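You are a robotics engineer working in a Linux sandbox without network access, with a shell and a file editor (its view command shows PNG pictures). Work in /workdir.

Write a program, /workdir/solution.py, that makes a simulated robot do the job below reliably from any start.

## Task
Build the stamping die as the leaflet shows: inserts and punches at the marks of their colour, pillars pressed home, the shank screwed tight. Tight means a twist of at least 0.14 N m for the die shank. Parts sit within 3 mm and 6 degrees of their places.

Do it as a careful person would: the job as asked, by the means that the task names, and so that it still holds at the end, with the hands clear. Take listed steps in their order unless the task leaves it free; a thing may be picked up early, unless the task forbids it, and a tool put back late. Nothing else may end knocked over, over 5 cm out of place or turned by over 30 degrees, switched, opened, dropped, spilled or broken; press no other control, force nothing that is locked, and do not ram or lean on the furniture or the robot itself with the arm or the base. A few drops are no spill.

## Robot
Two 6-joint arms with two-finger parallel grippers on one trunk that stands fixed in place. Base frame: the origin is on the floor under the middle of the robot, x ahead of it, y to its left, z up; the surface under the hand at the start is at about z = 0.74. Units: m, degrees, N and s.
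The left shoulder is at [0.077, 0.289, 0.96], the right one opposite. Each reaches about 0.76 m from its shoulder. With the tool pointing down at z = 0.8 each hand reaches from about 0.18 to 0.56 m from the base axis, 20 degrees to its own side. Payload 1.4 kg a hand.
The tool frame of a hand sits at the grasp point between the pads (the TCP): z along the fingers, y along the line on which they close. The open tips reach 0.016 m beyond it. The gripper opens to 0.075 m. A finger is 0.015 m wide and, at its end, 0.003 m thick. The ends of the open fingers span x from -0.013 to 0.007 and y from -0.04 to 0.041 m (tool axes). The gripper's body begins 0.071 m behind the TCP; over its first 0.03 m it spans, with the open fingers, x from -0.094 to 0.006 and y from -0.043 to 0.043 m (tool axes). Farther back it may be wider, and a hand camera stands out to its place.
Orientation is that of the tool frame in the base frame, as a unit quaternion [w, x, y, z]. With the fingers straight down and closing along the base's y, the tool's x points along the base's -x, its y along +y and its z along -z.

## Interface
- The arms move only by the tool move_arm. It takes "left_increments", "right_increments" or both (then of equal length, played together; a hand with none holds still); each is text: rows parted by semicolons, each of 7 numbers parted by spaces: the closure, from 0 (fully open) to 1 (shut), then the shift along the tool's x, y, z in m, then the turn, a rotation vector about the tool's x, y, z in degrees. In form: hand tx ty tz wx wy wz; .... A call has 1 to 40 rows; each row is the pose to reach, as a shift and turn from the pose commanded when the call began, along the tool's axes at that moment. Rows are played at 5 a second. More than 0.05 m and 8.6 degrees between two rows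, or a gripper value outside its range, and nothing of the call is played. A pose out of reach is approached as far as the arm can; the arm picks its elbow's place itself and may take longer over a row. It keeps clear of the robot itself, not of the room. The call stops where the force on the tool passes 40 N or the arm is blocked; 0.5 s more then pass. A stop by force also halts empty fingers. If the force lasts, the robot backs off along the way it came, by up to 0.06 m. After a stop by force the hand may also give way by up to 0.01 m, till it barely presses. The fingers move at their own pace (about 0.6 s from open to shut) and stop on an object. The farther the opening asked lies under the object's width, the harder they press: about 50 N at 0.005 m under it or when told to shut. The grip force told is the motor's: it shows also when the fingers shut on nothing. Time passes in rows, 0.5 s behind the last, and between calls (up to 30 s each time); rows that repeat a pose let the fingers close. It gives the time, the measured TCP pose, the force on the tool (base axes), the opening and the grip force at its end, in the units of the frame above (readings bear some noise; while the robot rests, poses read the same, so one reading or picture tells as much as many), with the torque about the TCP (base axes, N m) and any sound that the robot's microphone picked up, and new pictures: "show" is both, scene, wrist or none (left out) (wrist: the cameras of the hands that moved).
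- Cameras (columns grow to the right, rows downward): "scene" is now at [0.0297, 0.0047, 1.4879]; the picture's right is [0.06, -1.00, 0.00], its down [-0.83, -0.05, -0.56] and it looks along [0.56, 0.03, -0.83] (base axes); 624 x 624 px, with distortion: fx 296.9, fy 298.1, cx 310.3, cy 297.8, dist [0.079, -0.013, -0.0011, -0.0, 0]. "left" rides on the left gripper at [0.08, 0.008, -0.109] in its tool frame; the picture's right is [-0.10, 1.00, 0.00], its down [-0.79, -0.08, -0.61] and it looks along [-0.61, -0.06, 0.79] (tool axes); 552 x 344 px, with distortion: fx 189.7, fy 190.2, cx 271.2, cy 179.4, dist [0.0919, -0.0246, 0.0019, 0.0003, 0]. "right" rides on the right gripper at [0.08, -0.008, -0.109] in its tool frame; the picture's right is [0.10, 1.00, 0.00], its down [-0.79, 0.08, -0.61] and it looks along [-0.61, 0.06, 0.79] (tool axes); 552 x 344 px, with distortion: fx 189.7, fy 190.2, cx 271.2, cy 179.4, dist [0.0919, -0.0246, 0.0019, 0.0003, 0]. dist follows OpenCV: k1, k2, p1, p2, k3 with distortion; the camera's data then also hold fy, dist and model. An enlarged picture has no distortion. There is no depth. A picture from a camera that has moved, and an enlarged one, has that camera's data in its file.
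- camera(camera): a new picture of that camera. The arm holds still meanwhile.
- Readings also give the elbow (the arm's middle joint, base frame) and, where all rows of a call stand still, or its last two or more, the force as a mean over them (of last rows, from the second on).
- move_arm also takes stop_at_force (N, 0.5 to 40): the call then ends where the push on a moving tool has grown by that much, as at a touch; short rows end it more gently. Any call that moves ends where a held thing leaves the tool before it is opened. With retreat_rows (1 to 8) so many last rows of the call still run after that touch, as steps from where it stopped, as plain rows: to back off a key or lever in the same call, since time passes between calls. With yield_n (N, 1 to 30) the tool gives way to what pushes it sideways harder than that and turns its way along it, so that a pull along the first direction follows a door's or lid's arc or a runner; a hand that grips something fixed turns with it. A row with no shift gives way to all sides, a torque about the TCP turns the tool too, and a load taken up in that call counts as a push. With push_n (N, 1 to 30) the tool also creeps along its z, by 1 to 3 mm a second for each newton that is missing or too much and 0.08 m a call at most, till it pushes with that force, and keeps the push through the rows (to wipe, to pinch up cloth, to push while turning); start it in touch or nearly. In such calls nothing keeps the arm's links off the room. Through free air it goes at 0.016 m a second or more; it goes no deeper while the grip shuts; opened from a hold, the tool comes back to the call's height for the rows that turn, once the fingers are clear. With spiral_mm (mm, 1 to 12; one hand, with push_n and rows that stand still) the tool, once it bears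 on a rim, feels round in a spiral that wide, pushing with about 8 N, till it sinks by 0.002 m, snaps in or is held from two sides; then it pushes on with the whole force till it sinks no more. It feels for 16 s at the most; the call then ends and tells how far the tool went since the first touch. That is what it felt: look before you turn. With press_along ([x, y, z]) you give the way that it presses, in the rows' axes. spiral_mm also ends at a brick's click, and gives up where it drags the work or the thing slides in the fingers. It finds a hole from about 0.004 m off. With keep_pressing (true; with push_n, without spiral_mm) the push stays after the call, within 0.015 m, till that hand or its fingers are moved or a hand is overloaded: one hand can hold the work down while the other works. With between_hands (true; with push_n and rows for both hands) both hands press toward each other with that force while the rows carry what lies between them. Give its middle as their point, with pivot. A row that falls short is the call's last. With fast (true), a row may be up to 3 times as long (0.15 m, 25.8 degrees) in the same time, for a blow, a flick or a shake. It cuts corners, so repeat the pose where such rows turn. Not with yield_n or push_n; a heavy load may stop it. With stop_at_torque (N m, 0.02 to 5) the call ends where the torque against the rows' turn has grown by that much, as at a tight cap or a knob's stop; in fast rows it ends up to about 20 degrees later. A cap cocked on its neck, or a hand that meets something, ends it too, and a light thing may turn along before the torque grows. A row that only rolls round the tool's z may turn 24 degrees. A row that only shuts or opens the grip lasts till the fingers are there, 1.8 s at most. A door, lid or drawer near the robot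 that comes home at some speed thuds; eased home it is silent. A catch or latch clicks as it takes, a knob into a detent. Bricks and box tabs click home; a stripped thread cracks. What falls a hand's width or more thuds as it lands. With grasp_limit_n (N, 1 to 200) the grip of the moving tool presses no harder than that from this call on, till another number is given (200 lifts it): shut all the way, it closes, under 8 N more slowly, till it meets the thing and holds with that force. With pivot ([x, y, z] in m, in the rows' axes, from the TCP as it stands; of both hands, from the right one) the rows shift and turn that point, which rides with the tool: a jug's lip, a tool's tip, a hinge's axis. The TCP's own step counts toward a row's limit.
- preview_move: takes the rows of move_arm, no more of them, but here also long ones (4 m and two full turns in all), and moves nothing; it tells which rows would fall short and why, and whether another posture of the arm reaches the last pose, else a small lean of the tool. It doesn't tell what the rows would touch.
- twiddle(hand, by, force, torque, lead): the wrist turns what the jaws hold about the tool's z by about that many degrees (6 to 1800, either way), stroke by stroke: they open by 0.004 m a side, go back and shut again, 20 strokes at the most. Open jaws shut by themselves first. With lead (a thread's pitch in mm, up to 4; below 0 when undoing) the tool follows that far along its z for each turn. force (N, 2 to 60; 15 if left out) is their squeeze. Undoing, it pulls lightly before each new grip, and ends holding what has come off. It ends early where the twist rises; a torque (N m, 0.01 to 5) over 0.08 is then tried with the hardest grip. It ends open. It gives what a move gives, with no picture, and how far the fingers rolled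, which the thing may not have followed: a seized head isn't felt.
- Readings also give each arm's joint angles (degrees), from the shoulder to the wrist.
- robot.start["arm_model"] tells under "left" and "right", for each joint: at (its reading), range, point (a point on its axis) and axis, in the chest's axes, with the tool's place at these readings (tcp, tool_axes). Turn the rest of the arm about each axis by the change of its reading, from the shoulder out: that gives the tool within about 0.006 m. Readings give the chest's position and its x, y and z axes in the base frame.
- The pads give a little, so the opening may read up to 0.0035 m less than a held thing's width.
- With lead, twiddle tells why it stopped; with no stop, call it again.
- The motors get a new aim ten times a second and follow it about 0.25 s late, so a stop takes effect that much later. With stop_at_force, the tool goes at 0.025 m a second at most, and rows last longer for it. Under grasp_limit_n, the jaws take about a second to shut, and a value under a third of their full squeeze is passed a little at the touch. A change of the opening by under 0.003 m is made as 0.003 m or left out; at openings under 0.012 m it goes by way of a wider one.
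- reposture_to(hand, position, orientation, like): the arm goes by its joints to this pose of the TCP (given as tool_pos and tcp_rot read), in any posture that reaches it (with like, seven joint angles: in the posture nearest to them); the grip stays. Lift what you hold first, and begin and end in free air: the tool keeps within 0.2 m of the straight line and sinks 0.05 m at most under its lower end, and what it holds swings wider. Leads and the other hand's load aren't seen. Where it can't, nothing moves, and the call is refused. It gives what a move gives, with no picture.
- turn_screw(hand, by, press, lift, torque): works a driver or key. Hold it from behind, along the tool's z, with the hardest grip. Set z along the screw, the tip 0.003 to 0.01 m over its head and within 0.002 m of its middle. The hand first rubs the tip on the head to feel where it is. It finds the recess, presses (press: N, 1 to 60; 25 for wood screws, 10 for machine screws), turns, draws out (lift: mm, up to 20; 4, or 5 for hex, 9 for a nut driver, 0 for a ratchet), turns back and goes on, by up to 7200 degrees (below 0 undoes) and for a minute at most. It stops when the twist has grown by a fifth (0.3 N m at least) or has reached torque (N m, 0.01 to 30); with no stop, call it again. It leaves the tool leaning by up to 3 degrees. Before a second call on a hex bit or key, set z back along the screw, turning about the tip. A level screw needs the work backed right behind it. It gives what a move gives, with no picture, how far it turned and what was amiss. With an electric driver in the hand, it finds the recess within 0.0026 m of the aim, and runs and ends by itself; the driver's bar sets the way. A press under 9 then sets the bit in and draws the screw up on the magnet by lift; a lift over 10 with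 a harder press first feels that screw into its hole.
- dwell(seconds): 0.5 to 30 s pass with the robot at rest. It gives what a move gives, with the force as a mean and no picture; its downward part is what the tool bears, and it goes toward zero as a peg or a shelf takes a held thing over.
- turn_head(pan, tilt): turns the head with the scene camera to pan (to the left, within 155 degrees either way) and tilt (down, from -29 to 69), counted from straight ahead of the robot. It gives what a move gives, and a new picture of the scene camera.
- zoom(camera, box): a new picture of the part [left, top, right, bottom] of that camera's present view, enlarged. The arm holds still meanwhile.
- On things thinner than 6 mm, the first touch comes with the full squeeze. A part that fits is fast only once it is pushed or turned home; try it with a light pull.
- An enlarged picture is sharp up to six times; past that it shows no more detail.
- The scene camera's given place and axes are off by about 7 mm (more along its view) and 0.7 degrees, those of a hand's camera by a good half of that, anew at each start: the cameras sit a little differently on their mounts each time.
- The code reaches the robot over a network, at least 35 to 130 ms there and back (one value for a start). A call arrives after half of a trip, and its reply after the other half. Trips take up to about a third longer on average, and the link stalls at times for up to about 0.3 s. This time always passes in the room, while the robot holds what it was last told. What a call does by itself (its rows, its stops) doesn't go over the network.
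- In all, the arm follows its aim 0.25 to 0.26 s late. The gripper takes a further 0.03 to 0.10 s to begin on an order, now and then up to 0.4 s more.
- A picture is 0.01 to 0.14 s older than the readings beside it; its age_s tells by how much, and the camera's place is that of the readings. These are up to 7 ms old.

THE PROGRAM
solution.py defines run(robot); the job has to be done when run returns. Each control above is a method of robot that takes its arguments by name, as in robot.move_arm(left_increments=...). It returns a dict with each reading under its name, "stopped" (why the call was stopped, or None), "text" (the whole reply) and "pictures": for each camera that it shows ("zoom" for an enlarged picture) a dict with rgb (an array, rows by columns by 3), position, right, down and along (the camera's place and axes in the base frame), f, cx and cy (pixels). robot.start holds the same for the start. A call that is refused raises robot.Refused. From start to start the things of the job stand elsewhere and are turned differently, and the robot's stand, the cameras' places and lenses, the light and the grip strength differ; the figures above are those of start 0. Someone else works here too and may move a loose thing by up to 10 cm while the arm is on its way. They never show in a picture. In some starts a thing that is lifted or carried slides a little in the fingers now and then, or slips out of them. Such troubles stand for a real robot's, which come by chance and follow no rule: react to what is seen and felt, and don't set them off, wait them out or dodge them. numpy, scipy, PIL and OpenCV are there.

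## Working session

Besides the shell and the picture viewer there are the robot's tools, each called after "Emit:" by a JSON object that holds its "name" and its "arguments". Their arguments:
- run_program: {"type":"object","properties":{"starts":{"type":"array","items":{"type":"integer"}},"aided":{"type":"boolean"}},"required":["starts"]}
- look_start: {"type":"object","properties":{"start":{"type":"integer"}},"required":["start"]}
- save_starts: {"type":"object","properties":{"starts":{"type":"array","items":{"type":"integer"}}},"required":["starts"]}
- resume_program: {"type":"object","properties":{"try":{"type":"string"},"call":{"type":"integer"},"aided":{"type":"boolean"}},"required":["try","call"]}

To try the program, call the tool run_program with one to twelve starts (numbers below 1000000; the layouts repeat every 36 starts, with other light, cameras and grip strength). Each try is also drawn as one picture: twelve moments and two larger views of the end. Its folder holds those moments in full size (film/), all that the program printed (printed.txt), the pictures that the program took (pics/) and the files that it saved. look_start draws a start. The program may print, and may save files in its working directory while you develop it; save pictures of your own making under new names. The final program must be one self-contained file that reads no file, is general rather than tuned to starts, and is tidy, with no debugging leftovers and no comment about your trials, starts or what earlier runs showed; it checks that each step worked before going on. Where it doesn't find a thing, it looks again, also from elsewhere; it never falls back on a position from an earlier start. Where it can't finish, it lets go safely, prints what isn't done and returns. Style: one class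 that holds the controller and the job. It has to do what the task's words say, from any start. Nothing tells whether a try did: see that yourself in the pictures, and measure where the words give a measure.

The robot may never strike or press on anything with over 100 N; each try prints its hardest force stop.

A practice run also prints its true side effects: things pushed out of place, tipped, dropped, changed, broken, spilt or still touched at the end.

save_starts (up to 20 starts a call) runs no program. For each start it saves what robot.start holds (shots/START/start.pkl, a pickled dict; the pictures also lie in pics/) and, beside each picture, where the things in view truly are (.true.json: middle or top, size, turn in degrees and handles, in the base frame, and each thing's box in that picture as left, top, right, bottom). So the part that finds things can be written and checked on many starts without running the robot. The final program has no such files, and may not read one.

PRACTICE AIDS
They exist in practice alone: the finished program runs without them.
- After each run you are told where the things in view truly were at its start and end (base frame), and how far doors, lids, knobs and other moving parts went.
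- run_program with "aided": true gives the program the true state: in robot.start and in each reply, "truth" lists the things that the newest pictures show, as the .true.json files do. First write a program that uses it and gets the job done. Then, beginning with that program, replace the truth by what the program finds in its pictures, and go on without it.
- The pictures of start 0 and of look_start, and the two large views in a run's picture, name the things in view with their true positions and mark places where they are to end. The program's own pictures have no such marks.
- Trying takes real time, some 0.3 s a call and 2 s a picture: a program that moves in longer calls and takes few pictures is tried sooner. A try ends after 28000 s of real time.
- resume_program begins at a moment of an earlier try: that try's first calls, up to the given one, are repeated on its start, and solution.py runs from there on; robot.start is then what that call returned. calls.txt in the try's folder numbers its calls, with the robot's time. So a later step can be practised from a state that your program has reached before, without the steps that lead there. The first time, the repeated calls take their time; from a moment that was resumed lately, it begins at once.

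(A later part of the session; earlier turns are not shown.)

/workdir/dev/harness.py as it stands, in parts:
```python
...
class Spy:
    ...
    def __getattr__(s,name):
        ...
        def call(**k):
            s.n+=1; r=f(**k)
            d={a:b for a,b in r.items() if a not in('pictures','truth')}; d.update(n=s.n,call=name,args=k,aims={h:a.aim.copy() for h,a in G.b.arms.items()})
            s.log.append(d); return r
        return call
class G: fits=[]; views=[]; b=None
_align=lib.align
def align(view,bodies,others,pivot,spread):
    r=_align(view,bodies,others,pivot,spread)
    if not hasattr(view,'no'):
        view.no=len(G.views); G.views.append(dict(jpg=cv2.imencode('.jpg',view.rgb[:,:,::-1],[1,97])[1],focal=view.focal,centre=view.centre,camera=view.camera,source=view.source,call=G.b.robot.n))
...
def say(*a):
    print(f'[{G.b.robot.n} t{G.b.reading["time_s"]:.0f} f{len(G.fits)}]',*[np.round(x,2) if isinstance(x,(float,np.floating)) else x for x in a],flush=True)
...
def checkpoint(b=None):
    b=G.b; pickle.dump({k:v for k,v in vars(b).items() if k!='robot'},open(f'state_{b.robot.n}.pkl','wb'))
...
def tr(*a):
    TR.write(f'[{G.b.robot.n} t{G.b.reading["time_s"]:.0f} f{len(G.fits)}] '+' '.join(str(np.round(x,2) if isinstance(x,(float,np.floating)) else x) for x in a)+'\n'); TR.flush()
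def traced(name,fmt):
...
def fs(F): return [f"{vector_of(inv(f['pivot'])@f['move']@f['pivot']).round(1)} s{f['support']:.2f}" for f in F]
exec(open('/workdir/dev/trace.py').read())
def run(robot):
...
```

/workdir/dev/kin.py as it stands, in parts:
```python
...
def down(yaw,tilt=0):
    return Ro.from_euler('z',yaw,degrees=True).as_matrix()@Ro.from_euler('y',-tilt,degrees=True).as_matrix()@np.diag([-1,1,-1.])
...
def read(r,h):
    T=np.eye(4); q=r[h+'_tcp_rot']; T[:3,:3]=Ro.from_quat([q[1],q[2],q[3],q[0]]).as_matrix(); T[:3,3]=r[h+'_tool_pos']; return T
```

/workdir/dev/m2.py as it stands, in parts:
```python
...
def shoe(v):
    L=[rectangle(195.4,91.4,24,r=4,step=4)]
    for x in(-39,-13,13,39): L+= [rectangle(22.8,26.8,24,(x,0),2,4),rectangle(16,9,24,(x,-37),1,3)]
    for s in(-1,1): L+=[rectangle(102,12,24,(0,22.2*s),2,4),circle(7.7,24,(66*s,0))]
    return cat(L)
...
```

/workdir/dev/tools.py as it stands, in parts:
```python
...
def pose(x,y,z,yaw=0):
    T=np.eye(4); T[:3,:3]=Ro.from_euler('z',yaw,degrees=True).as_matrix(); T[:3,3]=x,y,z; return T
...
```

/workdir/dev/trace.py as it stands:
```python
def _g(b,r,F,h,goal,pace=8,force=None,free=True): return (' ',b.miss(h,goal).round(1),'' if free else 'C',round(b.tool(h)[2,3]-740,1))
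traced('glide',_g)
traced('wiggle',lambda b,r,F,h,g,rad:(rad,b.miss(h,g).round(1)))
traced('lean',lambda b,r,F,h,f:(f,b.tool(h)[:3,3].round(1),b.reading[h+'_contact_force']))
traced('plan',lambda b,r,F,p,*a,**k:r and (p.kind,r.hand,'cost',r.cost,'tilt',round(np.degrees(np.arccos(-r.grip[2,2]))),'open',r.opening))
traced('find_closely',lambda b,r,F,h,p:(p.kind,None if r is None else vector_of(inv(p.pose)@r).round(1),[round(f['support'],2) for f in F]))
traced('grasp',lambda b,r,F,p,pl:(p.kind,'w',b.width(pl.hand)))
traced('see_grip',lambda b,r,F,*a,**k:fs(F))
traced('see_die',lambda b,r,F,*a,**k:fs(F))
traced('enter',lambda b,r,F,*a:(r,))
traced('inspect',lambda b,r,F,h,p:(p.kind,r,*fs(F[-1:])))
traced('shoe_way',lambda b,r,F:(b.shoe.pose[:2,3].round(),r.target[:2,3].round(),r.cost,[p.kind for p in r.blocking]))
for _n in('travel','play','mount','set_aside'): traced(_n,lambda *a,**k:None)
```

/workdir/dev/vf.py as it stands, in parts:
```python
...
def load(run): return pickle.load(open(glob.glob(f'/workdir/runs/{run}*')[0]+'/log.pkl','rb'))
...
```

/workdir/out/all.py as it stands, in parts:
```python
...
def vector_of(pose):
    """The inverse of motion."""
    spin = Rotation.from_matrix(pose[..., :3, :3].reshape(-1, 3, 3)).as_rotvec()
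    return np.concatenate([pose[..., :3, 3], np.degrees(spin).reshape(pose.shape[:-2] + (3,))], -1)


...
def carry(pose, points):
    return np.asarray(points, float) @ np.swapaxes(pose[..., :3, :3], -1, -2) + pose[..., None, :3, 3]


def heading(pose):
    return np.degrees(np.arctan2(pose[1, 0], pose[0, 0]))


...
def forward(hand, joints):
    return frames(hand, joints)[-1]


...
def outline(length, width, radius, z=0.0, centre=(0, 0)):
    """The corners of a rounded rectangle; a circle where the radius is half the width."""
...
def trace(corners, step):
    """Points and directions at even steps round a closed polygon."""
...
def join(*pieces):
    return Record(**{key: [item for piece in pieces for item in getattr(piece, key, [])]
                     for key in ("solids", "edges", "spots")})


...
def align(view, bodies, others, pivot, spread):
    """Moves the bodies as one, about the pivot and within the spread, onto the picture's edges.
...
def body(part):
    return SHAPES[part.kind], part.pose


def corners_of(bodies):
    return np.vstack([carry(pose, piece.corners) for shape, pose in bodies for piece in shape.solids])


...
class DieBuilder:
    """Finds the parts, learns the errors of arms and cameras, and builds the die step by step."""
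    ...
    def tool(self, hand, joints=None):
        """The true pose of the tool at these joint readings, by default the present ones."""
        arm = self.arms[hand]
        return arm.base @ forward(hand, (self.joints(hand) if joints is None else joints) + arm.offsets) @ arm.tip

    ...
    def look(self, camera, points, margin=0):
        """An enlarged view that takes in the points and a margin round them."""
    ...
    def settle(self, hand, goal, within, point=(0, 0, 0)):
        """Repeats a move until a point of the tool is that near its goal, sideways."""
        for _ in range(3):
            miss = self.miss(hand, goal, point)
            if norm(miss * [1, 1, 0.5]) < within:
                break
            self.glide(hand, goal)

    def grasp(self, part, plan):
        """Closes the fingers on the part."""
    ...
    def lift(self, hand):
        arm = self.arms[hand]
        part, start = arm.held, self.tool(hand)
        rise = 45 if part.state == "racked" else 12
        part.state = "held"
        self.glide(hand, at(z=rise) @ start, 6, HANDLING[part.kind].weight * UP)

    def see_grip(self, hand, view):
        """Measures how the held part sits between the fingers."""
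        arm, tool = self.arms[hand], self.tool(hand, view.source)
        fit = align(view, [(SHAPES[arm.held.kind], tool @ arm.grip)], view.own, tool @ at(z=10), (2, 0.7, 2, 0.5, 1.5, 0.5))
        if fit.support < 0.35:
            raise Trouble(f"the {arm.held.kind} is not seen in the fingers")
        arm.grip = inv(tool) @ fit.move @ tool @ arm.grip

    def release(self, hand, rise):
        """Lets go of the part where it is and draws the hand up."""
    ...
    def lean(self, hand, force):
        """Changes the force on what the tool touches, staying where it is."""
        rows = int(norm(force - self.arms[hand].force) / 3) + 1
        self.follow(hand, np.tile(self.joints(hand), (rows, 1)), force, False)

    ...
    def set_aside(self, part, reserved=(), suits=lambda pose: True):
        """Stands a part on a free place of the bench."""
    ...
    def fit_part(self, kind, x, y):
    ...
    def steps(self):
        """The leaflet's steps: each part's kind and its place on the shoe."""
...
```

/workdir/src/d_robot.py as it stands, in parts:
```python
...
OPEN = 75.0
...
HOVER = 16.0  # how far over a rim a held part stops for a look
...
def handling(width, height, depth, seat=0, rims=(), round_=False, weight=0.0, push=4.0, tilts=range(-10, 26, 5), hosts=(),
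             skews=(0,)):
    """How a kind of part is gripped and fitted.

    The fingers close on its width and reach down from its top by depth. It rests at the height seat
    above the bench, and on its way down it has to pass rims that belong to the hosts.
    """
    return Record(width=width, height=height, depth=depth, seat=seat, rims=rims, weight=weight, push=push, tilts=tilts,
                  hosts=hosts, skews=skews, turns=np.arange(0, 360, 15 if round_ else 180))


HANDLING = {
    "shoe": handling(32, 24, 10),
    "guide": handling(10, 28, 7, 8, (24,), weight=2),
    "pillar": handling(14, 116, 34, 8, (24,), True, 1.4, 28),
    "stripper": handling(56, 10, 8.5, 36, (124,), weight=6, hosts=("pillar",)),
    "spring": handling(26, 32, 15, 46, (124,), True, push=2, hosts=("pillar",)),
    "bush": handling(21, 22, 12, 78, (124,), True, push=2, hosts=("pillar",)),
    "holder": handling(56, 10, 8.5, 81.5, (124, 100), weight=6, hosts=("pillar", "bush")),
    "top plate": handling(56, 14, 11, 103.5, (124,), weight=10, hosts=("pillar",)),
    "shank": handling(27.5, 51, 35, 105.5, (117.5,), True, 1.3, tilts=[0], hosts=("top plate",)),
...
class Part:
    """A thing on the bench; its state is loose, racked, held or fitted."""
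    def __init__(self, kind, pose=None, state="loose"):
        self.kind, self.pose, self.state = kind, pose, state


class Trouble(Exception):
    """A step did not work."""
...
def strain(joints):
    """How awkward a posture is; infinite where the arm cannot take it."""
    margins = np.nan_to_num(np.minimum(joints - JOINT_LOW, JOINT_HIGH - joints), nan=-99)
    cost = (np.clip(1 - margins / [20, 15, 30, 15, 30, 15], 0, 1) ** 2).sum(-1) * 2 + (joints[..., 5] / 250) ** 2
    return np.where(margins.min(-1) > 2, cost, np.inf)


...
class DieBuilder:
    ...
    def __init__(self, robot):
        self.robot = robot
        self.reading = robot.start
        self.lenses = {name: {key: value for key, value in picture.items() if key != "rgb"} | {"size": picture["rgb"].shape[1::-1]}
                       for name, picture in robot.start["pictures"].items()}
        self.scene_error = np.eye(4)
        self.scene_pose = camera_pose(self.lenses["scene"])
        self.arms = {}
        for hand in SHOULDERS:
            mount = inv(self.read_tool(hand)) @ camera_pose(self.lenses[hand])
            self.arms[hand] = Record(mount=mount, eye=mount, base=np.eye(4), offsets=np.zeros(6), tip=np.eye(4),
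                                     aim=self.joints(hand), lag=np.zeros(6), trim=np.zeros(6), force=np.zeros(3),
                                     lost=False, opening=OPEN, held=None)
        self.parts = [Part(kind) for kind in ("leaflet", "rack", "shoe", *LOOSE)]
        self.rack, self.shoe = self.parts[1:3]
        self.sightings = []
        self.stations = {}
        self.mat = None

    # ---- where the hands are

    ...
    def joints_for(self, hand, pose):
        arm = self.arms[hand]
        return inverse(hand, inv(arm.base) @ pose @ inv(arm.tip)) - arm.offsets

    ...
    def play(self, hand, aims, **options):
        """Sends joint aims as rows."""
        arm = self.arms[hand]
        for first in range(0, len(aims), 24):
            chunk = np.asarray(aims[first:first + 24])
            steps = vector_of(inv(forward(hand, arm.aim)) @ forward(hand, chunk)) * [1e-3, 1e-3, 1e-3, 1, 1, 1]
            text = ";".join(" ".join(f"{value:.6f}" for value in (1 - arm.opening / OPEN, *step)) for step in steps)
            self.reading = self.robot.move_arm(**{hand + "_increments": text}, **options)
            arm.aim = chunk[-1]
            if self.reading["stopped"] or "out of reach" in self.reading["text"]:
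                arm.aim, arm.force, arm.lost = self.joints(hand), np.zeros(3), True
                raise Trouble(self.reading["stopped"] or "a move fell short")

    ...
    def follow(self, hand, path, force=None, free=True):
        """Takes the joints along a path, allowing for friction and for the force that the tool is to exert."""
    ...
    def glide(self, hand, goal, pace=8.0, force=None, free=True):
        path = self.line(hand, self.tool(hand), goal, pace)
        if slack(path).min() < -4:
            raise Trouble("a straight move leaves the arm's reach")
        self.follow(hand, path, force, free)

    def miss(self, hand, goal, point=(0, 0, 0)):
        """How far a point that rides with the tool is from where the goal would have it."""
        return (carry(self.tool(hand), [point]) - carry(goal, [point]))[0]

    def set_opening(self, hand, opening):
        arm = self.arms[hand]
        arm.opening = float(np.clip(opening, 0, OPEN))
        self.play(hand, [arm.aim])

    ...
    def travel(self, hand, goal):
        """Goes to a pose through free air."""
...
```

View /workdir/out/m.png

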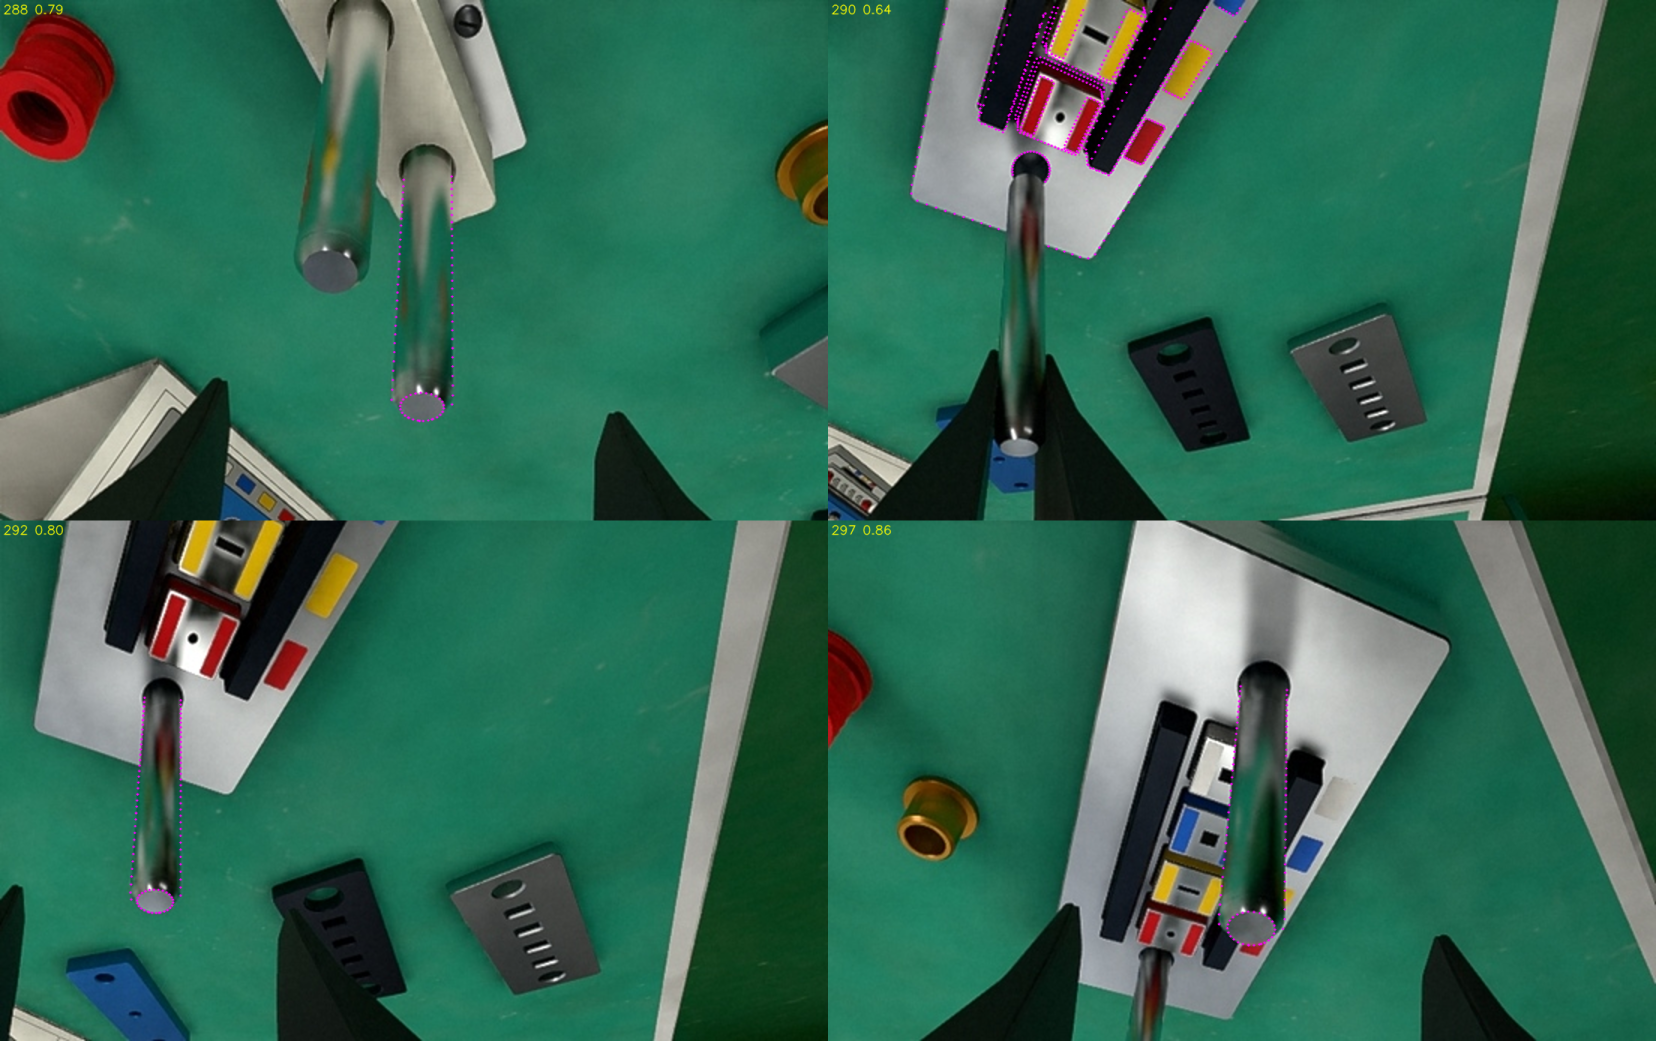

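```bash
cd /workdir; python3 - <<'E'
s=open('dev/harness.py').read()
s=s.replace("s.log.append(d); return r","""s.log.append(d)
            if r.get('truth'):
                for t in (r['truth']['things'] if isinstance(r['truth'],dict) else r['truth']): G.truth.setdefault(t['name'],[]); G.truth[t['name']]=[u for u in G.truth[t['name']] if u['n']==s.n]+[dict(t,n=s.n)]
            X=[l for l in r['text'].split('\\n') if not l.startswith(('left_','right_','time','chest','head','left joints','right joints'))]
            if X and name not in('zoom','turn_head'): tr('TEXT',name,' | '.join(X)[:400])
            return r""")
s=s.replace("class G: fits=[]; views=[]; b=None","class G: fits=[]; views=[]; b=None; truth={}")
s=s.replace("TR=None\n","""def truth(*names):
    sh=G.truth['die shoe'][-1]; S=at(*np.array(sh['centre'][:2])*1000,740,yaw=sh['yaw'])
    for k,T in G.truth.items():
        for t in T:
            if any(n in k for n in names): say('TRUE',k,'n',t['n'],carry(inv(S),[np.array(t['centre'])*1000])[0].round(1),'size',np.array(t['size'])*1000,'z',np.array(t['foot_top_z'])*1000-740,'yaw',t['yaw']-sh['yaw'],'tilt',t['tilt'],{a:b for a,b in t.items() if a not in('name','centre','size','yaw','tilt','foot_top_z','box','n')})
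lib.truth=truth
TR=None
""")
open('dev/harness.py','w').write(s)
E
cat > dev/cfg.py <<'E'
STATE='019_start0/state_270.pkl'
def main(b):
    b.look('right',corners_of([body(b.shoe)]),40); truth('pillar')
    b.use(None)
    b.look('scene',corners_of([body(b.shoe)]),40); truth('pillar')
    b.look('scene',corners_of([body(b.rack)]),10); truth('shank','rack')
    for s in b.steps()[8:13]:
        b.fit_part(*s); checkpoint(); truth(s[0].split()[-1])
E
cd dev; python3 - <<'E'
from vf import *
for d in load('019')['log']:
    X=[l for l in d['text'].split('\n') if not l.startswith(('left_','right_','time','chest','head','left joints','right joints'))]
    if X and d['call']=='move_arm': print(d['n'],X)
E
```

```text
243 ['heard: snap']
265 ['heard: snap']
```

Emit:
{"name": "resume_program", "arguments": {"try": "019_start0", "call": 270, "aided": true}}

```text
start 0: the program ran to its end; ended at 571 s after 16 calls; force stops 0; side effects: pd stripper is still touched; picture: runs/020_start0/film.png
truly, at the start (base frame, m): die shoe middle [0.366, 0.093, 0.752], turned -148.0 degrees; strip guide middle [0.702, 0.436, 0.754], turned 39.0 degrees; die spring middle [0.634, -0.172, 0.756], turned -119.0 degrees; bronze bush middle [0.427, -0.047, 0.751], turned 161.0 degrees; strip guide middle [0.591, 0.126, 0.754], turned 46.0 degrees; die spring middle [0.408, -0.101, 0.756], turned 20.0 degrees; bronze bush middle [0.653, -0.251, 0.751], turned -141.0 degrees; pilot insert middle [0.343, -0.253, 0.752], turned 129.0 degrees; pilot punch middle [0.54, -0.282, 0.778], turned -90.0 degrees; slot insert middle [0.582, -0.015, 0.752], turned 54.0 degrees; slot punch middle [0.54, -0.199, 0.779], turned -90.0 degrees; form insert middle [0.407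, -0.179, 0.752], turned 7.0 degrees; form punch middle [0.54, -0.324, 0.778], turned -90.0 degrees; parting insert middle [0.352, -0.135, 0.752], turned -119.0 degrees; parting punch middle [0.54, -0.24, 0.778], turned -90.0 degrees; stripper plate middle [0.302, 0.34, 0.745], turned -85.0 degrees
truly, at the end (base frame, m): die shoe middle [0.343, 0.017, 0.752], turned -148.0 degrees; strip guide middle [0.355, -0.002, 0.762], turned 32.0 degrees; die spring middle [0.634, -0.172, 0.756], turned -119.0 degrees; bronze bush middle [0.427, -0.047, 0.751], turned 161.0 degrees; strip guide middle [0.331, 0.036, 0.762], turned 32.0 degrees; die spring middle [0.408, -0.101, 0.756], turned 20.0 degrees; bronze bush middle [0.653, -0.251, 0.751], turned -141.0 degrees; pilot insert middle [0.376, 0.038, 0.76], turned -148.0 degrees; pilot punch middle [0.54, -0.282, 0.778], turned -90.0 degrees; slot insert middle [0.354, 0.024, 0.76], turned 32.0 degrees; slot punch middle [0.54, -0.199, 0.779], turned -90.0 degrees; form insert middle [0.332, 0.01, 0.76], turned 32.0 degrees; form punch middle [0.54, -0.324, 0.778], turned -90.0 degrees; parting insert middle [0.31, -0.004, 0.76], turned -148.0 degrees; parting punch middle [0.54, -0.24, 0.778], turned -90.0 degrees; stripper plate middle [0.341, 0.019, 0.879], turned -148.0 degrees
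Traceback (most recent call last):
  File "/workdir/dev/harness.py", line 71, in run
    try: cfg['main'](b)
         ~~~~~~~~~~~^^^
  File "<string>", line 8, in main
  File "/workdir/out/all.py", line 1320, in fit_part
    self.mount(part, seat, plan)
    ~~~~~~~~~~^^^^^^^^^^^^^^^^^^
  File "/workdir/dev/harness.py", line 49, in g
    try: r=f(self,*a,**k)
           ~^^^^^^^^^^^^^
  File "/workdir/out/all.py", line 1289, in mount
    goal = self.see_seat(hand, seat) @ inv(arm.grip)
           ~~~~~~~~~~~~~^^^^^^^^^^^^
  File "/workdir/out/all.py", line 1256, in see_seat
    self.see_die(view, held)
    ~~~~~~~~~~~~^^^^^^^^^^^^
  File "/workdir/dev/harness.py", line 49, in g
    try: r=f(self,*a,**k)
           ~^^^^^^^^^^^^^
  File "/workdir/out/all.py", line 1244, in see_die
    raise Trouble("the die is not seen where it was")
lib.Trouble: the die is not seen where it was
[286 t571 f4] real 14 cpu 1
```

```bash
cd /workdir; dev/tt 020; cd dev; python3 vf.py 020 l 0 9; python3 vf.py 020 1 2 3 3r; python3 - <<'E'
from vf import *
L=load('019')['log']; print([ (k,v) for k,v in L[242].items() if k not in ('args','text')])
E
```

```text
[276 t552 f0] plan stripper left cost 0.44 tilt 5 open 74
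[279 t558 f2] find_closely stripper [-1. -2.4 -0.2 -0. 0. -0.3] [(0.83), (0.83)]
[282 t563 f2] grasp stripper w 55.9
[286 t571 f3] see_grip [ 0.9 0.4 0.5 0. -0.2 -0.1] s0.85
[286 t571 f4] !! see_die the die is not seen where it was
state_286.pkl 0 call 279 left detect stripper 1 0.83 [ 0.23  0.97 -0.2  -0.01  0.02 -0.51]
1 call 279 left detect stripper 1 0.83 [ 1.08 -0.79 -0.18 -0.01  0.04  0.69]
2 call 286 left see_grip stripper 1 0.85 [ 0.92  0.45  0.49  0.04 -0.17 -0.09]
3 call 286 left see_die shoe 9 0.0 [-0. -0. -0.  0. -0. -0.]
[('stopped', None), ('time_s', 497.4), ('left_tool_pos', [0.1275, 0.5894, 1.0048]), ('left_tcp_rot', [-0.009, -0.428, 0.904, 0.014]), ('left_contact_force', [0.1, 0.0, 0.3]), ('left_torque', [0.0, -0.03, 0.02]), ('left_opening', 0.0749), ('left_gripper_force', 0.1), ('left_joint angles', [-72.7, 14.1, 0.0, 83.1, 82.3, 91.8, -22.0]), ('left_elbow', [0.085, 0.3799, 1.216]), ('right_tool_pos', [0.3937, 0.0552, 0.8418]), ('right_tcp_rot', [0.151, -0.408, 0.898, 0.066]), ('right_contact_force', [0.9, -0.3, 25.0]), ('right_torque', [0.06, 0.04, 0.04]), ('right_opening', 0.013), ('right_gripper_force', 50.1), ('right_joint angles', [46.8, 45.0, 0.0, 73.4, 42.6, 89.6, -2.0]), ('right_elbow', [0.2011, -0.149, 1.1469]), ("right joints allow a turn about the tool's z of", [120.0, -120.0]), ('chest position', [-0.0003, -0.0001, 0.96]), ('chest axes', [[1.0, 0.0, 0.0003], [0.0, 1.0, 0.0], [-0.0003, 0.0, 1.0]]), ('head pan, tilt', [0.1, 55.0]), ('heard', 'snap'), ('n', 243), ('call', 'move_arm'), ('aims', {'left': array([72.7 , 14.01, 82.85, 82.8 , -1.96, 22.12]), 'right': array([46.75, 44.21, 72.75, 41.57,  0.08, -1.76])})]
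```

View /workdir/out/m.png

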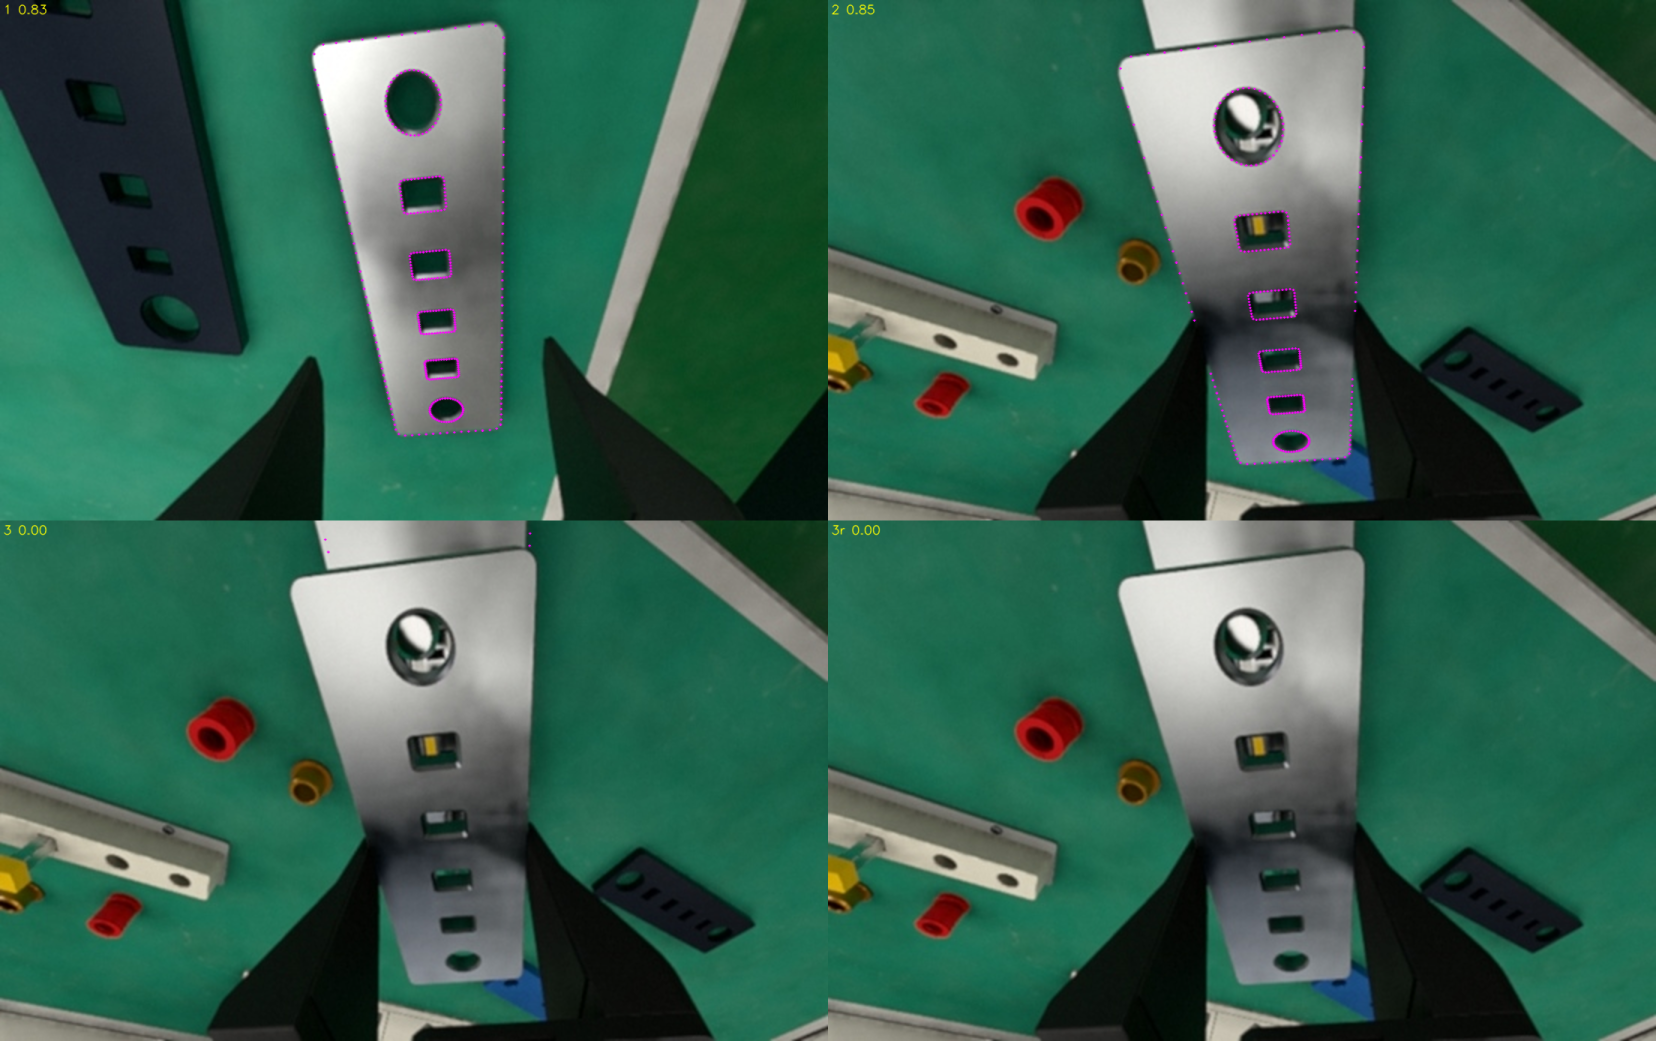

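```bash
cd /workdir; cat runs/020_start0/trace.txt; cd dev; python3 - <<'E'
from vf import *
L=load('020')['log']
for d in L[10:]:
    if d['call']=='move_arm': print(d['n'],d['left_tool_pos'],d['left_contact_force'],d['left_torque'],forward('left',d['aims']['left'])[:3,3])
S=pickle.load(open('/workdir/runs/020_start0/state_286.pkl','rb'))
b=DieBuilder.__new__(DieBuilder); vars(b).update(S); a=b.arms['left']; print(vector_of(b.tool('left')@a.grip), a.trim, vector_of(b.shoe.pose), forward('left',a.aim)[:3,3])
E
```

```text
[276 t552 f0] plan stripper left cost 0.44 tilt 5 open 74
[279 t558 f2] find_closely stripper [-1.  -2.4 -0.2 -0.   0.  -0.3] [np.float64(0.83), np.float64(0.83)]
[280 t560 f2] glide   [-0.9  0.6  0.3]  31.6
[281 t561 f2] glide   [-0.8 -0.1 -0.5]  16.3
[282 t563 f2] grasp stripper w 55.9
[283 t564 f2] glide   [-1.2 -0.  -0.5]  27.4
[286 t571 f3] see_grip [ 0.9  0.4  0.5  0.  -0.2 -0.1] s0.85
[286 t571 f4] !! see_die the die is not seen where it was
281 [0.3004, 0.3422, 0.7553] [0.5, -1.0, 0.6] [0.04, 0.0, -0.01] [298.89 340.98 767.7 ]
282 [0.3004, 0.3426, 0.7548] [0.6, -0.8, 0.7] [0.08, -0.18, -0.04] [298.89 342.08 753.15]
283 [0.2992, 0.3425, 0.7663] [-0.2, -1.1, -7.4] [0.03, 0.04, 0.02] [298.89 342.08 753.15]
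284 [0.3588, 0.0564, 0.8898] [-1.4, 0.1, -6.6] [-0.02, -0.03, 0.01] [310.17 343.04 774.38]
285 [0.341, 0.0168, 0.8926] [0.5, 0.3, -6.4] [0.01, 0.0, -0.02] [362.31  49.16 905.67]
[340.38  15.87 875.76  -0.51  -0.43  31.8 ] [-0.16  0.18 -0.44  0.24  0.02 -0.15] [ 344.2    16.11  739.14    0.37   -0.88 -148.16] [344.02   8.02 909.63]
```

```bash
cd /workdir
python3 - <<'E'
def sub(f,a,b,n=1):
    s=open(f).read(); assert s.count(a)>=1,(f,a); open(f,'w').write(s.replace(a,b) if n==0 else s.replace(a,b,n))
d='src/d_robot.py'
sub(d,'weight=6, hosts=("pillar",))','weight=6.8)')
sub(d,'weight=6, hosts=("pillar", "bush"))','weight=6.4)')
sub(d,'weight=10, hosts=("pillar",))','weight=9.8)')
sub(d,', push=2, hosts=("pillar",))',', 0.4, 2)',0)
sub(d,'''            arm.aim = chunk[-1]
''','''            arm.aim = chunk[-1]
            self.heard += self.reading.get("heard") or ""
''')
sub(d,'''        self.mat = None
''','''        self.mat = None
        self.heard = ""
''')
sub(d,'self.kind, self.pose, self.state = kind, pose, state','self.kind, self.pose, self.state, self.seat = kind, pose, state, np.eye(4)')
sub('dev/trace.py',"traced('see_die'","traced('travel',lambda b,r,F,h,g:(' ',b.miss(h,g).round(1),''))\ntraced('see_die'")
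sub('dev/trace.py',"'travel','play'","'play'")
sub('dev/tt','"glide .*\\]  "','"\\(glide\\|travel\\) .*\\] \\( \\|$\\)\\|lean \\[0. 0. 0.\\]"')
E
cat > src/g_job.py <<'E'
    # ---- fitting parts to the die

    def assembly(self):
        return [self.shoe] + [part for part in self.parts if part.state == "fitted"]

    def place_die(self, pose):
        level = at(*pose[:2, 3], TABLE, yaw=heading(pose))
        for part in self.assembly():
            part.pose = level @ part.seat

    def see_die(self, view, others, spread=(2.5, 2.5, 2.5, 0.6, 0.6, 0.5)):
        """The shoe's pose as the view shows it, from a match of the shoe and all that is on it."""
        fit = align(view, [body(part) for part in self.assembly()], others + view.own, self.shoe.pose @ at(z=40), spread)
        if fit.support < 0.35:
            raise Trouble("the die is not seen where it was")
        seen = fit.move @ self.shoe.pose
        self.place_die(seen)
        return seen

    def look_at_die(self, hand, part_body):
        return self.look(hand, np.vstack([corners_of([part_body]), carry(self.shoe.pose, outline(170, 80, 0, 24))]), 4)

    def sight_seat(self, hand, seat):
        """Holds the part over its seat, a plate beside it, and looks at both; gives the tool's pose at the seat."""
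        arm = self.arms[hand]
        shape, how = SHAPES[arm.held.kind], HANDLING[arm.held.kind]
        sides = np.array([-60, 60] if how.width > 50 else [0])
        poses = at(z=how.rise) @ self.shoe.pose @ seat @ at(y=sides) @ inv(arm.grip)
        self.travel(hand, poses[strain(self.joints_for(hand, poses)).argmin()])
        view = self.look_at_die(hand, (shape, self.tool(hand) @ arm.grip))
        self.see_grip(hand, view)
        return self.see_die(view, [(shape, self.tool(hand, view.source) @ arm.grip)]) @ seat @ inv(arm.grip)

    def wiggle(self, hand, goal, radius):
        """Feels round the goal in a widening circle while bearing down."""
        turns = np.arange(1, 17) * np.pi / 4
        radii = radius * np.interp(turns, [0, 5, 11, turns[-1]], [0.4, 1, 1, 0])
        poses = at(radii * np.cos(turns), radii * np.sin(turns)) @ goal @ at(yaw=0.3 * radii * np.sin(0.5 * turns))
        self.follow(hand, self.joints_for(hand, poses), free=False)

    def enter(self, hand, goal, height, depth):
        """Takes the held part past a rim that it meets at that height above its goal; tells if it went in."""
        point, inner = self.arms[hand].grip[:3, 3], goal @ self.raised(hand, height - depth)
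        self.glide(hand, inner, 4, free=False)
        for radius in (2.0, 3.0, 4.5):
            if self.miss(hand, inner, point)[2] < depth / 2:
                break
            self.wiggle(hand, inner, radius)
        return self.miss(hand, inner, point)[2] < depth / 2

    def raised(self, hand, height):
        """The move of the tool that raises the held part along its own axis."""
        grip = self.arms[hand].grip
        return grip @ at(z=height) @ inv(grip)

    def lower(self, hand, goal):
        """Takes the held part down past all rims to its seat; tells if it got there."""
        arm = self.arms[hand]
        how, point = HANDLING[arm.held.kind], arm.grip[:3, 3]
        if norm(self.miss(hand, goal)[:2]) > 20:
            self.glide(hand, goal @ self.raised(hand, how.rise))
        for gap in (8, 3):
            above = goal @ self.raised(hand, how.rims[0] - how.seat + gap)
            self.glide(hand, above, 9)
        self.settle(hand, above, 0.9, point)
        for rim in how.rims:
            if rim != how.rims[0]:
                self.glide(hand, goal @ self.raised(hand, rim - how.seat + 2), 7, free=False)
            if not self.enter(hand, goal, rim - how.seat, 7):
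                return False
        self.glide(hand, goal, 7, free=False)
        return True

    def mount(self, part, seat, plan):
        """Carries the part to its seat and lets it go there."""
        hand, how = plan.hand, HANDLING[part.kind]
        self.grasp(part, plan)
        self.lift(hand)
        part.seat = seat @ plan.turn
        for _ in range(3):
            goal = self.sight_seat(hand, part.seat)
            if self.lower(hand, goal):
                break
            self.glide(hand, goal @ self.raised(hand, how.rise))
        else:
            raise Trouble(f"the {part.kind} does not go in")
        self.lean(hand, -how.push * UP)
        self.release(hand, min(how.rise, 45))
        part.pose = self.shoe.pose @ part.seat

    def inspect(self, hand, part):
        """How far the part stands above its seat, or None if it is not seen there."""
        self.set_opening(hand, OPEN)
        view = self.look_at_die(hand, body(part))
        shoe = self.see_die(view, [body(part)])
        part.pose, pose = self.shoe.pose @ part.seat, shoe @ part.seat
        others = [(SHAPES[other.kind], shoe @ other.seat) for other in self.assembly()]
        fit = align(view, [(SHAPES[part.kind], pose)], others + view.own, pose, (0.5, 0.5, 3, 0.4, 0.4, 0.4))
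        return (fit.move @ pose - pose)[2, 3] if fit.support > 0.35 else None

    def fit_part(self, kind, x, y):
        how = HANDLING[kind]
        seat = at(x, y, how.seat)
        spares = [part for part in self.parts if part.kind == kind and part.state in ("loose", "racked") and part.pose is not None]
        part = min(spares, key=lambda part: norm(part.pose[:3, 3] - self.shoe.pose[:3, 3]))
        plan = self.plan(part, self.shoe.pose @ seat, how.rise, how.tilts)
        if plan is None:
            self.set_aside(part, suits=lambda pose: self.plan(Part(kind, pose), self.shoe.pose @ seat, how.rise, how.tilts))
            plan = self.plan(part, self.shoe.pose @ seat, how.rise, how.tilts)
        self.mount(part, seat, plan)
        self.inspect(plan.hand, part)
        part.state = "fitted"

    def steps(self):
        """The leaflet's steps: each part's kind and its place on the shoe."""
        def pair(kind):
            return [(kind, x, 0) for x in POSTS]

        def marked(kind):
            return [(f"{colour} {kind}", x, 0) for colour, x in self.stations.items()]

        return [*marked("insert"), *[("guide", 0, y) for y in SLOTS], *pair("pillar"), ("stripper", 0, 0), *pair("spring"),
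                *pair("bush"), ("holder", 0, 0), *marked("punch"), ("top plate", 0, 0), ("shank", 0, 0)]
E
python3 - <<'E'
def sub(f,a,b,n=1):
    s=open(f).read(); assert s.count(a)>=1,(f,a); open(f,'w').write(s.replace(a,b) if n==0 else s.replace(a,b,n))
sub('/workdir/src/d_robot.py','hosts=hosts, skews=skews, turns','skews=skews, rise=max(rims, default=0) - seat + HOVER, turns')
E
cat > dev/cfg.py <<'E'
STATE='019_start0/state_270.pkl'
def main(b):
    b.heard=''
    for p in b.parts: p.seat=inv(b.shoe.pose)@p.pose if p.state=='fitted' else np.eye(4)
    for s in b.steps()[8:14]:
        b.fit_part(*s); checkpoint(); truth(s[0].split()[-1])
    import harness; print(list(harness.G.truth))
E
```

```text
(no output)
```

Emit:
{"name": "resume_program", "arguments": {"try": "019_start0", "call": 270, "aided": true}}

```text
start 0: the program ran to its end; ended at 826 s after 155 calls; force stops 0; side effects: none; picture: runs/021_start0/film.png
truly, at the start (base frame, m): die shoe middle [0.366, 0.093, 0.752], turned -148.0 degrees; strip guide middle [0.702, 0.436, 0.754], turned 39.0 degrees; die spring middle [0.634, -0.172, 0.756], turned -119.0 degrees; bronze bush middle [0.427, -0.047, 0.751], turned 161.0 degrees; strip guide middle [0.591, 0.126, 0.754], turned 46.0 degrees; die spring middle [0.408, -0.101, 0.756], turned 20.0 degrees; bronze bush middle [0.653, -0.251, 0.751], turned -141.0 degrees; pilot insert middle [0.343, -0.253, 0.752], turned 129.0 degrees; pilot punch middle [0.54, -0.282, 0.778], turned -90.0 degrees; slot insert middle [0.582, -0.015, 0.752], turned 54.0 degrees; slot punch middle [0.54, -0.199, 0.779], turned -90.0 degrees; form insert middle [0.407, -0.179, 0.752], turned 7.0 degrees; form punch middle [0.54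, -0.324, 0.778], turned -90.0 degrees; parting insert middle [0.352, -0.135, 0.752], turned -119.0 degrees; parting punch middle [0.54, -0.24, 0.778], turned -90.0 degrees; stripper plate middle [0.302, 0.34, 0.745], turned -85.0 degrees
truly, at the end (base frame, m): die shoe middle [0.343, 0.017, 0.752], turned -148.0 degrees; bronze bush middle [0.399, 0.052, 0.829], turned 158.0 degrees; strip guide middle [0.331, 0.036, 0.762], turned 32.0 degrees; die spring middle [0.399, 0.052, 0.802], turned 38.0 degrees; bronze bush middle [0.287, -0.019, 0.829], turned -175.0 degrees; pilot insert middle [0.376, 0.038, 0.76], turned -148.0 degrees; pilot punch middle [0.54, -0.282, 0.778], turned -90.0 degrees; slot punch middle [0.54, -0.199, 0.779], turned -90.0 degrees; form punch middle [0.54, -0.324, 0.778], turned -90.0 degrees; parting punch middle [0.54, -0.24, 0.778], turned -90.0 degrees; stripper plate middle [0.344, 0.017, 0.781], turned -148.0 degrees; punch plate middle [0.343, 0.016, 0.827], turned -148.0 degrees; top plate middle [0.595, 0.274, 0.747], turned -108.0 degrees; guide pillar middle [0.399, 0.052, 0.806], turned -109.0 degrees; guide pillar middle [0.287, -0.018, 0.806], turned -58.0 degrees; die shank middle [0.54, -0.366, 0.787], turned -90.0 degrees
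[295 t586 f6] TRUE stripper plate n 295 [-0.8  0.5 41. ] size [166.  56.  10.] z [36. 46.] yaw 0.0 tilt 0 {}
[317 t630 f14] TRUE die spring n 317 [-146.6  314.5   16. ] size [26. 26. 32.] z [ 0. 32.] yaw 29.0 tilt 0 {}
[317 t630 f14] TRUE die spring n 317 [-66.  -0.  62.] size [26. 26. 32.] z [46. 78.] yaw 186.0 tilt 0 {}
[336 t660 f22] TRUE die spring n 336 [66.6  0.9 62. ] size [26. 26. 32.] z [46. 78.] yaw 60.0 tilt 0 {}
[336 t660 f22] TRUE die spring n 336 [-66.  -0.  62.] size [26. 26. 32.] z [46. 78.] yaw 186.0 tilt 0 {}
[361 t708 f30] TRUE bronze bush n 361 [-66.  -0.  89.] size [28. 28. 22.] z [ 78. 100.] yaw 307.0 tilt 0 {}
[361 t708 f30] TRUE bronze bush n 361 [-120.9  391.6   11. ] size [28. 28. 22.] z [ 0. 22.] yaw 7.0 tilt 0 {}
[396 t776 f43] TRUE bronze bush n 396 [-66.  -0.  89.] size [28. 28. 22.] z [ 78. 100.] yaw 307.0 tilt 0 {}
[396 t776 f43] TRUE bronze bush n 396 [66.6  0.9 89. ] size [28. 28. 22.] z [ 78. 100.] yaw -27.0 tilt 0 {}
['die shoe', 'strip guide', 'die spring', 'bronze bush', 'pilot insert', 'pilot punch', 'slot insert', 'slot punch', 'form insert', 'form punch', 'parting insert', 'parting punch', 'stripper plate']
[425 t826 f49] real 136 cpu 7
```

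```bash
cd /workdir; dev/tt 021 | cut -c1-140 | grep -v "enter True\|grasp "; cd dev; python3 vf.py 021 3 12 28 46 47 48
```

```text
[270 t539 f0] plan stripper left cost 0.44 tilt 5 open 74
[276 t558 f2] find_closely stripper [-0.8 -2.4 -0.1 0. -0. -0.3] [(0.83), (0.83)]
[282 t569 f3] see_grip [ 1.2 0.4 0.8 0.1 -0.1 -0.1] s0.81
[282 t569 f4] see_die [ 1.6 3. -0.6 -0.6 -0.2 0. ] s0.69
[288 t577 f4] glide [0.4 0.8 1.4] C 134.9
[289 t580 f4] glide [-1. -0.2 3.8] C 56.3
[290 t581 f4] lean [-0. -0. -4.] [345. 15.3 794.9] [-0.6, -1.1, 4.7]
[295 t586 f5] see_die [-0.9 -1.3 0.4 0.1 0.2 0.1] s0.83
[295 t586 f6] inspect stripper 0.6 [ 0.2 0.2 0.6 -0. -0.1 -0.2] s0.71
[295 t586 f6] plan spring right cost 0.2 tilt 15 open 44
[301 t608 f10] find_closely spring [ 1.5 1.3 -2.2 -0.2 -0.1 -0. ] [(0.89), (0.87), (0.89), (0.88)]
[307 t618 f11] see_grip [-1.1 -0.7 1. -0. 0.3 0. ] s0.76
[307 t618 f12] see_die [ 0.3 -2.4 0.2 0.4 -0.5 0.1] s0.86
[310 t622 f12] glide [0.8 0.5 0.8] C 150.4
[311 t625 f12] glide [1.1 1.4 1.2] C 79.9
[312 t626 f12] lean [-0. -0. -2.] [396.7 52. 817.3] [0.0, 0.8, 4.4]
[317 t630 f13] see_die [-1.2 0.8 0.6 0.4 -0.5 -0.3] s0.83
[317 t630 f14] inspect spring -1.41 [-0. 0.5 -1.4 -0.2 -0.1 -0. ] s0.78
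[317 t630 f14] plan spring right cost 1.37 tilt 25 open 44
[319 t635 f18] find_closely spring [ 0.6 0.5 -1.2 -0.1 -0.1 -0. ] [(0.81), (0.83), (0.83), (0.83)]
[326 t648 f19] see_grip [-0.1 -0.7 0.1 0.2 0.2 -0.1] s0.79
[326 t648 f20] see_die [-0.8 -0.5 -0.1 0.5 -0.2 0.1] s0.80
[329 t652 f20] glide [ 0.9 0.7 -0.1] C 149.4
[330 t655 f20] glide [1.2 1.8 0.8] C 79.3
[331 t656 f20] lean [-0. -0. -2.] [286.2 -18.5 816.9] [0.4, 1.7, -1.0]
[336 t660 f21] see_die [-0.7 0.5 0.1 0.4 -0.1 -0.2] s0.82
[336 t660 f22] inspect spring -1.44 [ 0.1 0. -1.4 0.1 0.1 -0. ] s0.64
[336 t660 f22] plan bush left cost 0.13 tilt 10 open 39
[342 t683 f26] find_closely bush [-1.5 -1. 1.7 0. -0.1 0. ] [(0.74), (0.72), (0.73), (0.74)]
[348 t693 f27] see_grip [-0.9 0.4 1.6 -0. 0.2 0. ] s0.61
[348 t693 f28] see_die [ 0.9 -1.5 -0.1 -0. -0. 0.6] s0.65
[354 t700 f28] glide [0.9 0.2 0.1] C 144.9
[355 t702 f28] glide [-0.2 -1.7 1.1] C 106.9
[356 t702 f28] lean [-0. -0. -2.] [396.7 51.1 845.1] [1.6, -0.6, 3.7]
[361 t708 f29] see_die [ 1.3 0.6 0.3 0. 0. -0.2] s0.68
[361 t708 f30] inspect bush 0.11 [-0.1 -0.1 0.1 -0.1 0. 0. ] s0.73
[361 t708 f30] plan bush right cost 3.17 tilt 50 open 39
[361 t708 f30] plan bush right cost 0.02 tilt 5 open 39
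[367 t728 f34] find_closely bush [-2.2 3.6 -0.2 0.1 -0. -0. ] [(0.83), (0.83), (0.84), (0.84)]
[374 t743 f35] see_grip [-1. -0.6 1.2 0. 0.1 -0. ] s0.79
[375 t745 f35] glide [-0.3 0.8 1.2] C 23.4
[378 t749 f35] plan bush right cost 0.02 tilt 5 open 39
[380 t754 f39] find_closely bush [ 1.1 -3.1 -0.7 -0.2 -0.2 0. ] [(0.78), (0.78), (0.78), (0.78)]
[386 t765 f40] see_grip [-0.3 -0.8 -0.7 0.3 -0.3 -0. ] s0.69
[386 t765 f41] see_die [ 0.1 -0.3 0.2 0.6 -0.3 -0. ] s0.76
[389 t768 f41] glide [0.6 0. 0.8] C 143.6
[390 t770 f41] glide [0.1 0.9 0.1] C 103.9
[391 t771 f41] lean [-0. -0. -2.] [285.6 -17.9 843.6] [2.6, 1.4, 2.4]
[396 t776 f42] see_die [-1. 1.3 -0.5 0.6 -0.2 -0.2] s0.78
[396 t776 f43] inspect bush -0.29 [-0.3 -0.4 -0.3 0. 0.1 0. ] s0.80
[396 t776 f43] plan holder left cost 0.18 tilt 0 open 74
[402 t796 f45] find_closely holder [-1.4 -2.4 -0.5 0. 0.2 -0.3] [(0.68), (0.68)]
[409 t807 f46] see_grip [ 0.1 0.5 0.2 -0.1 0.1 -0.1] s0.62
[409 t807 f47] see_die [ 1.4 -1.1 1. 0. -0. 0.2] s0.74
[416 t816 f47] glide [0.8 0.1 1.2] C 136.2
[417 t817 f47] glide [-1.8 -0.3 1.3] C 121.3
[418 t818 f47] glide [-0.4 0.3 1.6] C 112.6
[419 t820 f47] glide [ 1.4 -0.2 1. ] C 100.5
[420 t821 f47] lean [-0. -0. -4.] [344.2 14.7 838.9] [0.7, -1.6, 5.8]
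[425 t826 f48] see_die [-2.5 -0.2 1.3 0.3 0. 0.1] s0.75
[425 t826 f49] inspect holder -0.8 [-0.1 -0.3 -0.8 0.1 -0. 0. ] s0.65
state_295.pkl state_317.pkl state_336.pkl state_361.pkl state_396.pkl state_425.pkl 
```

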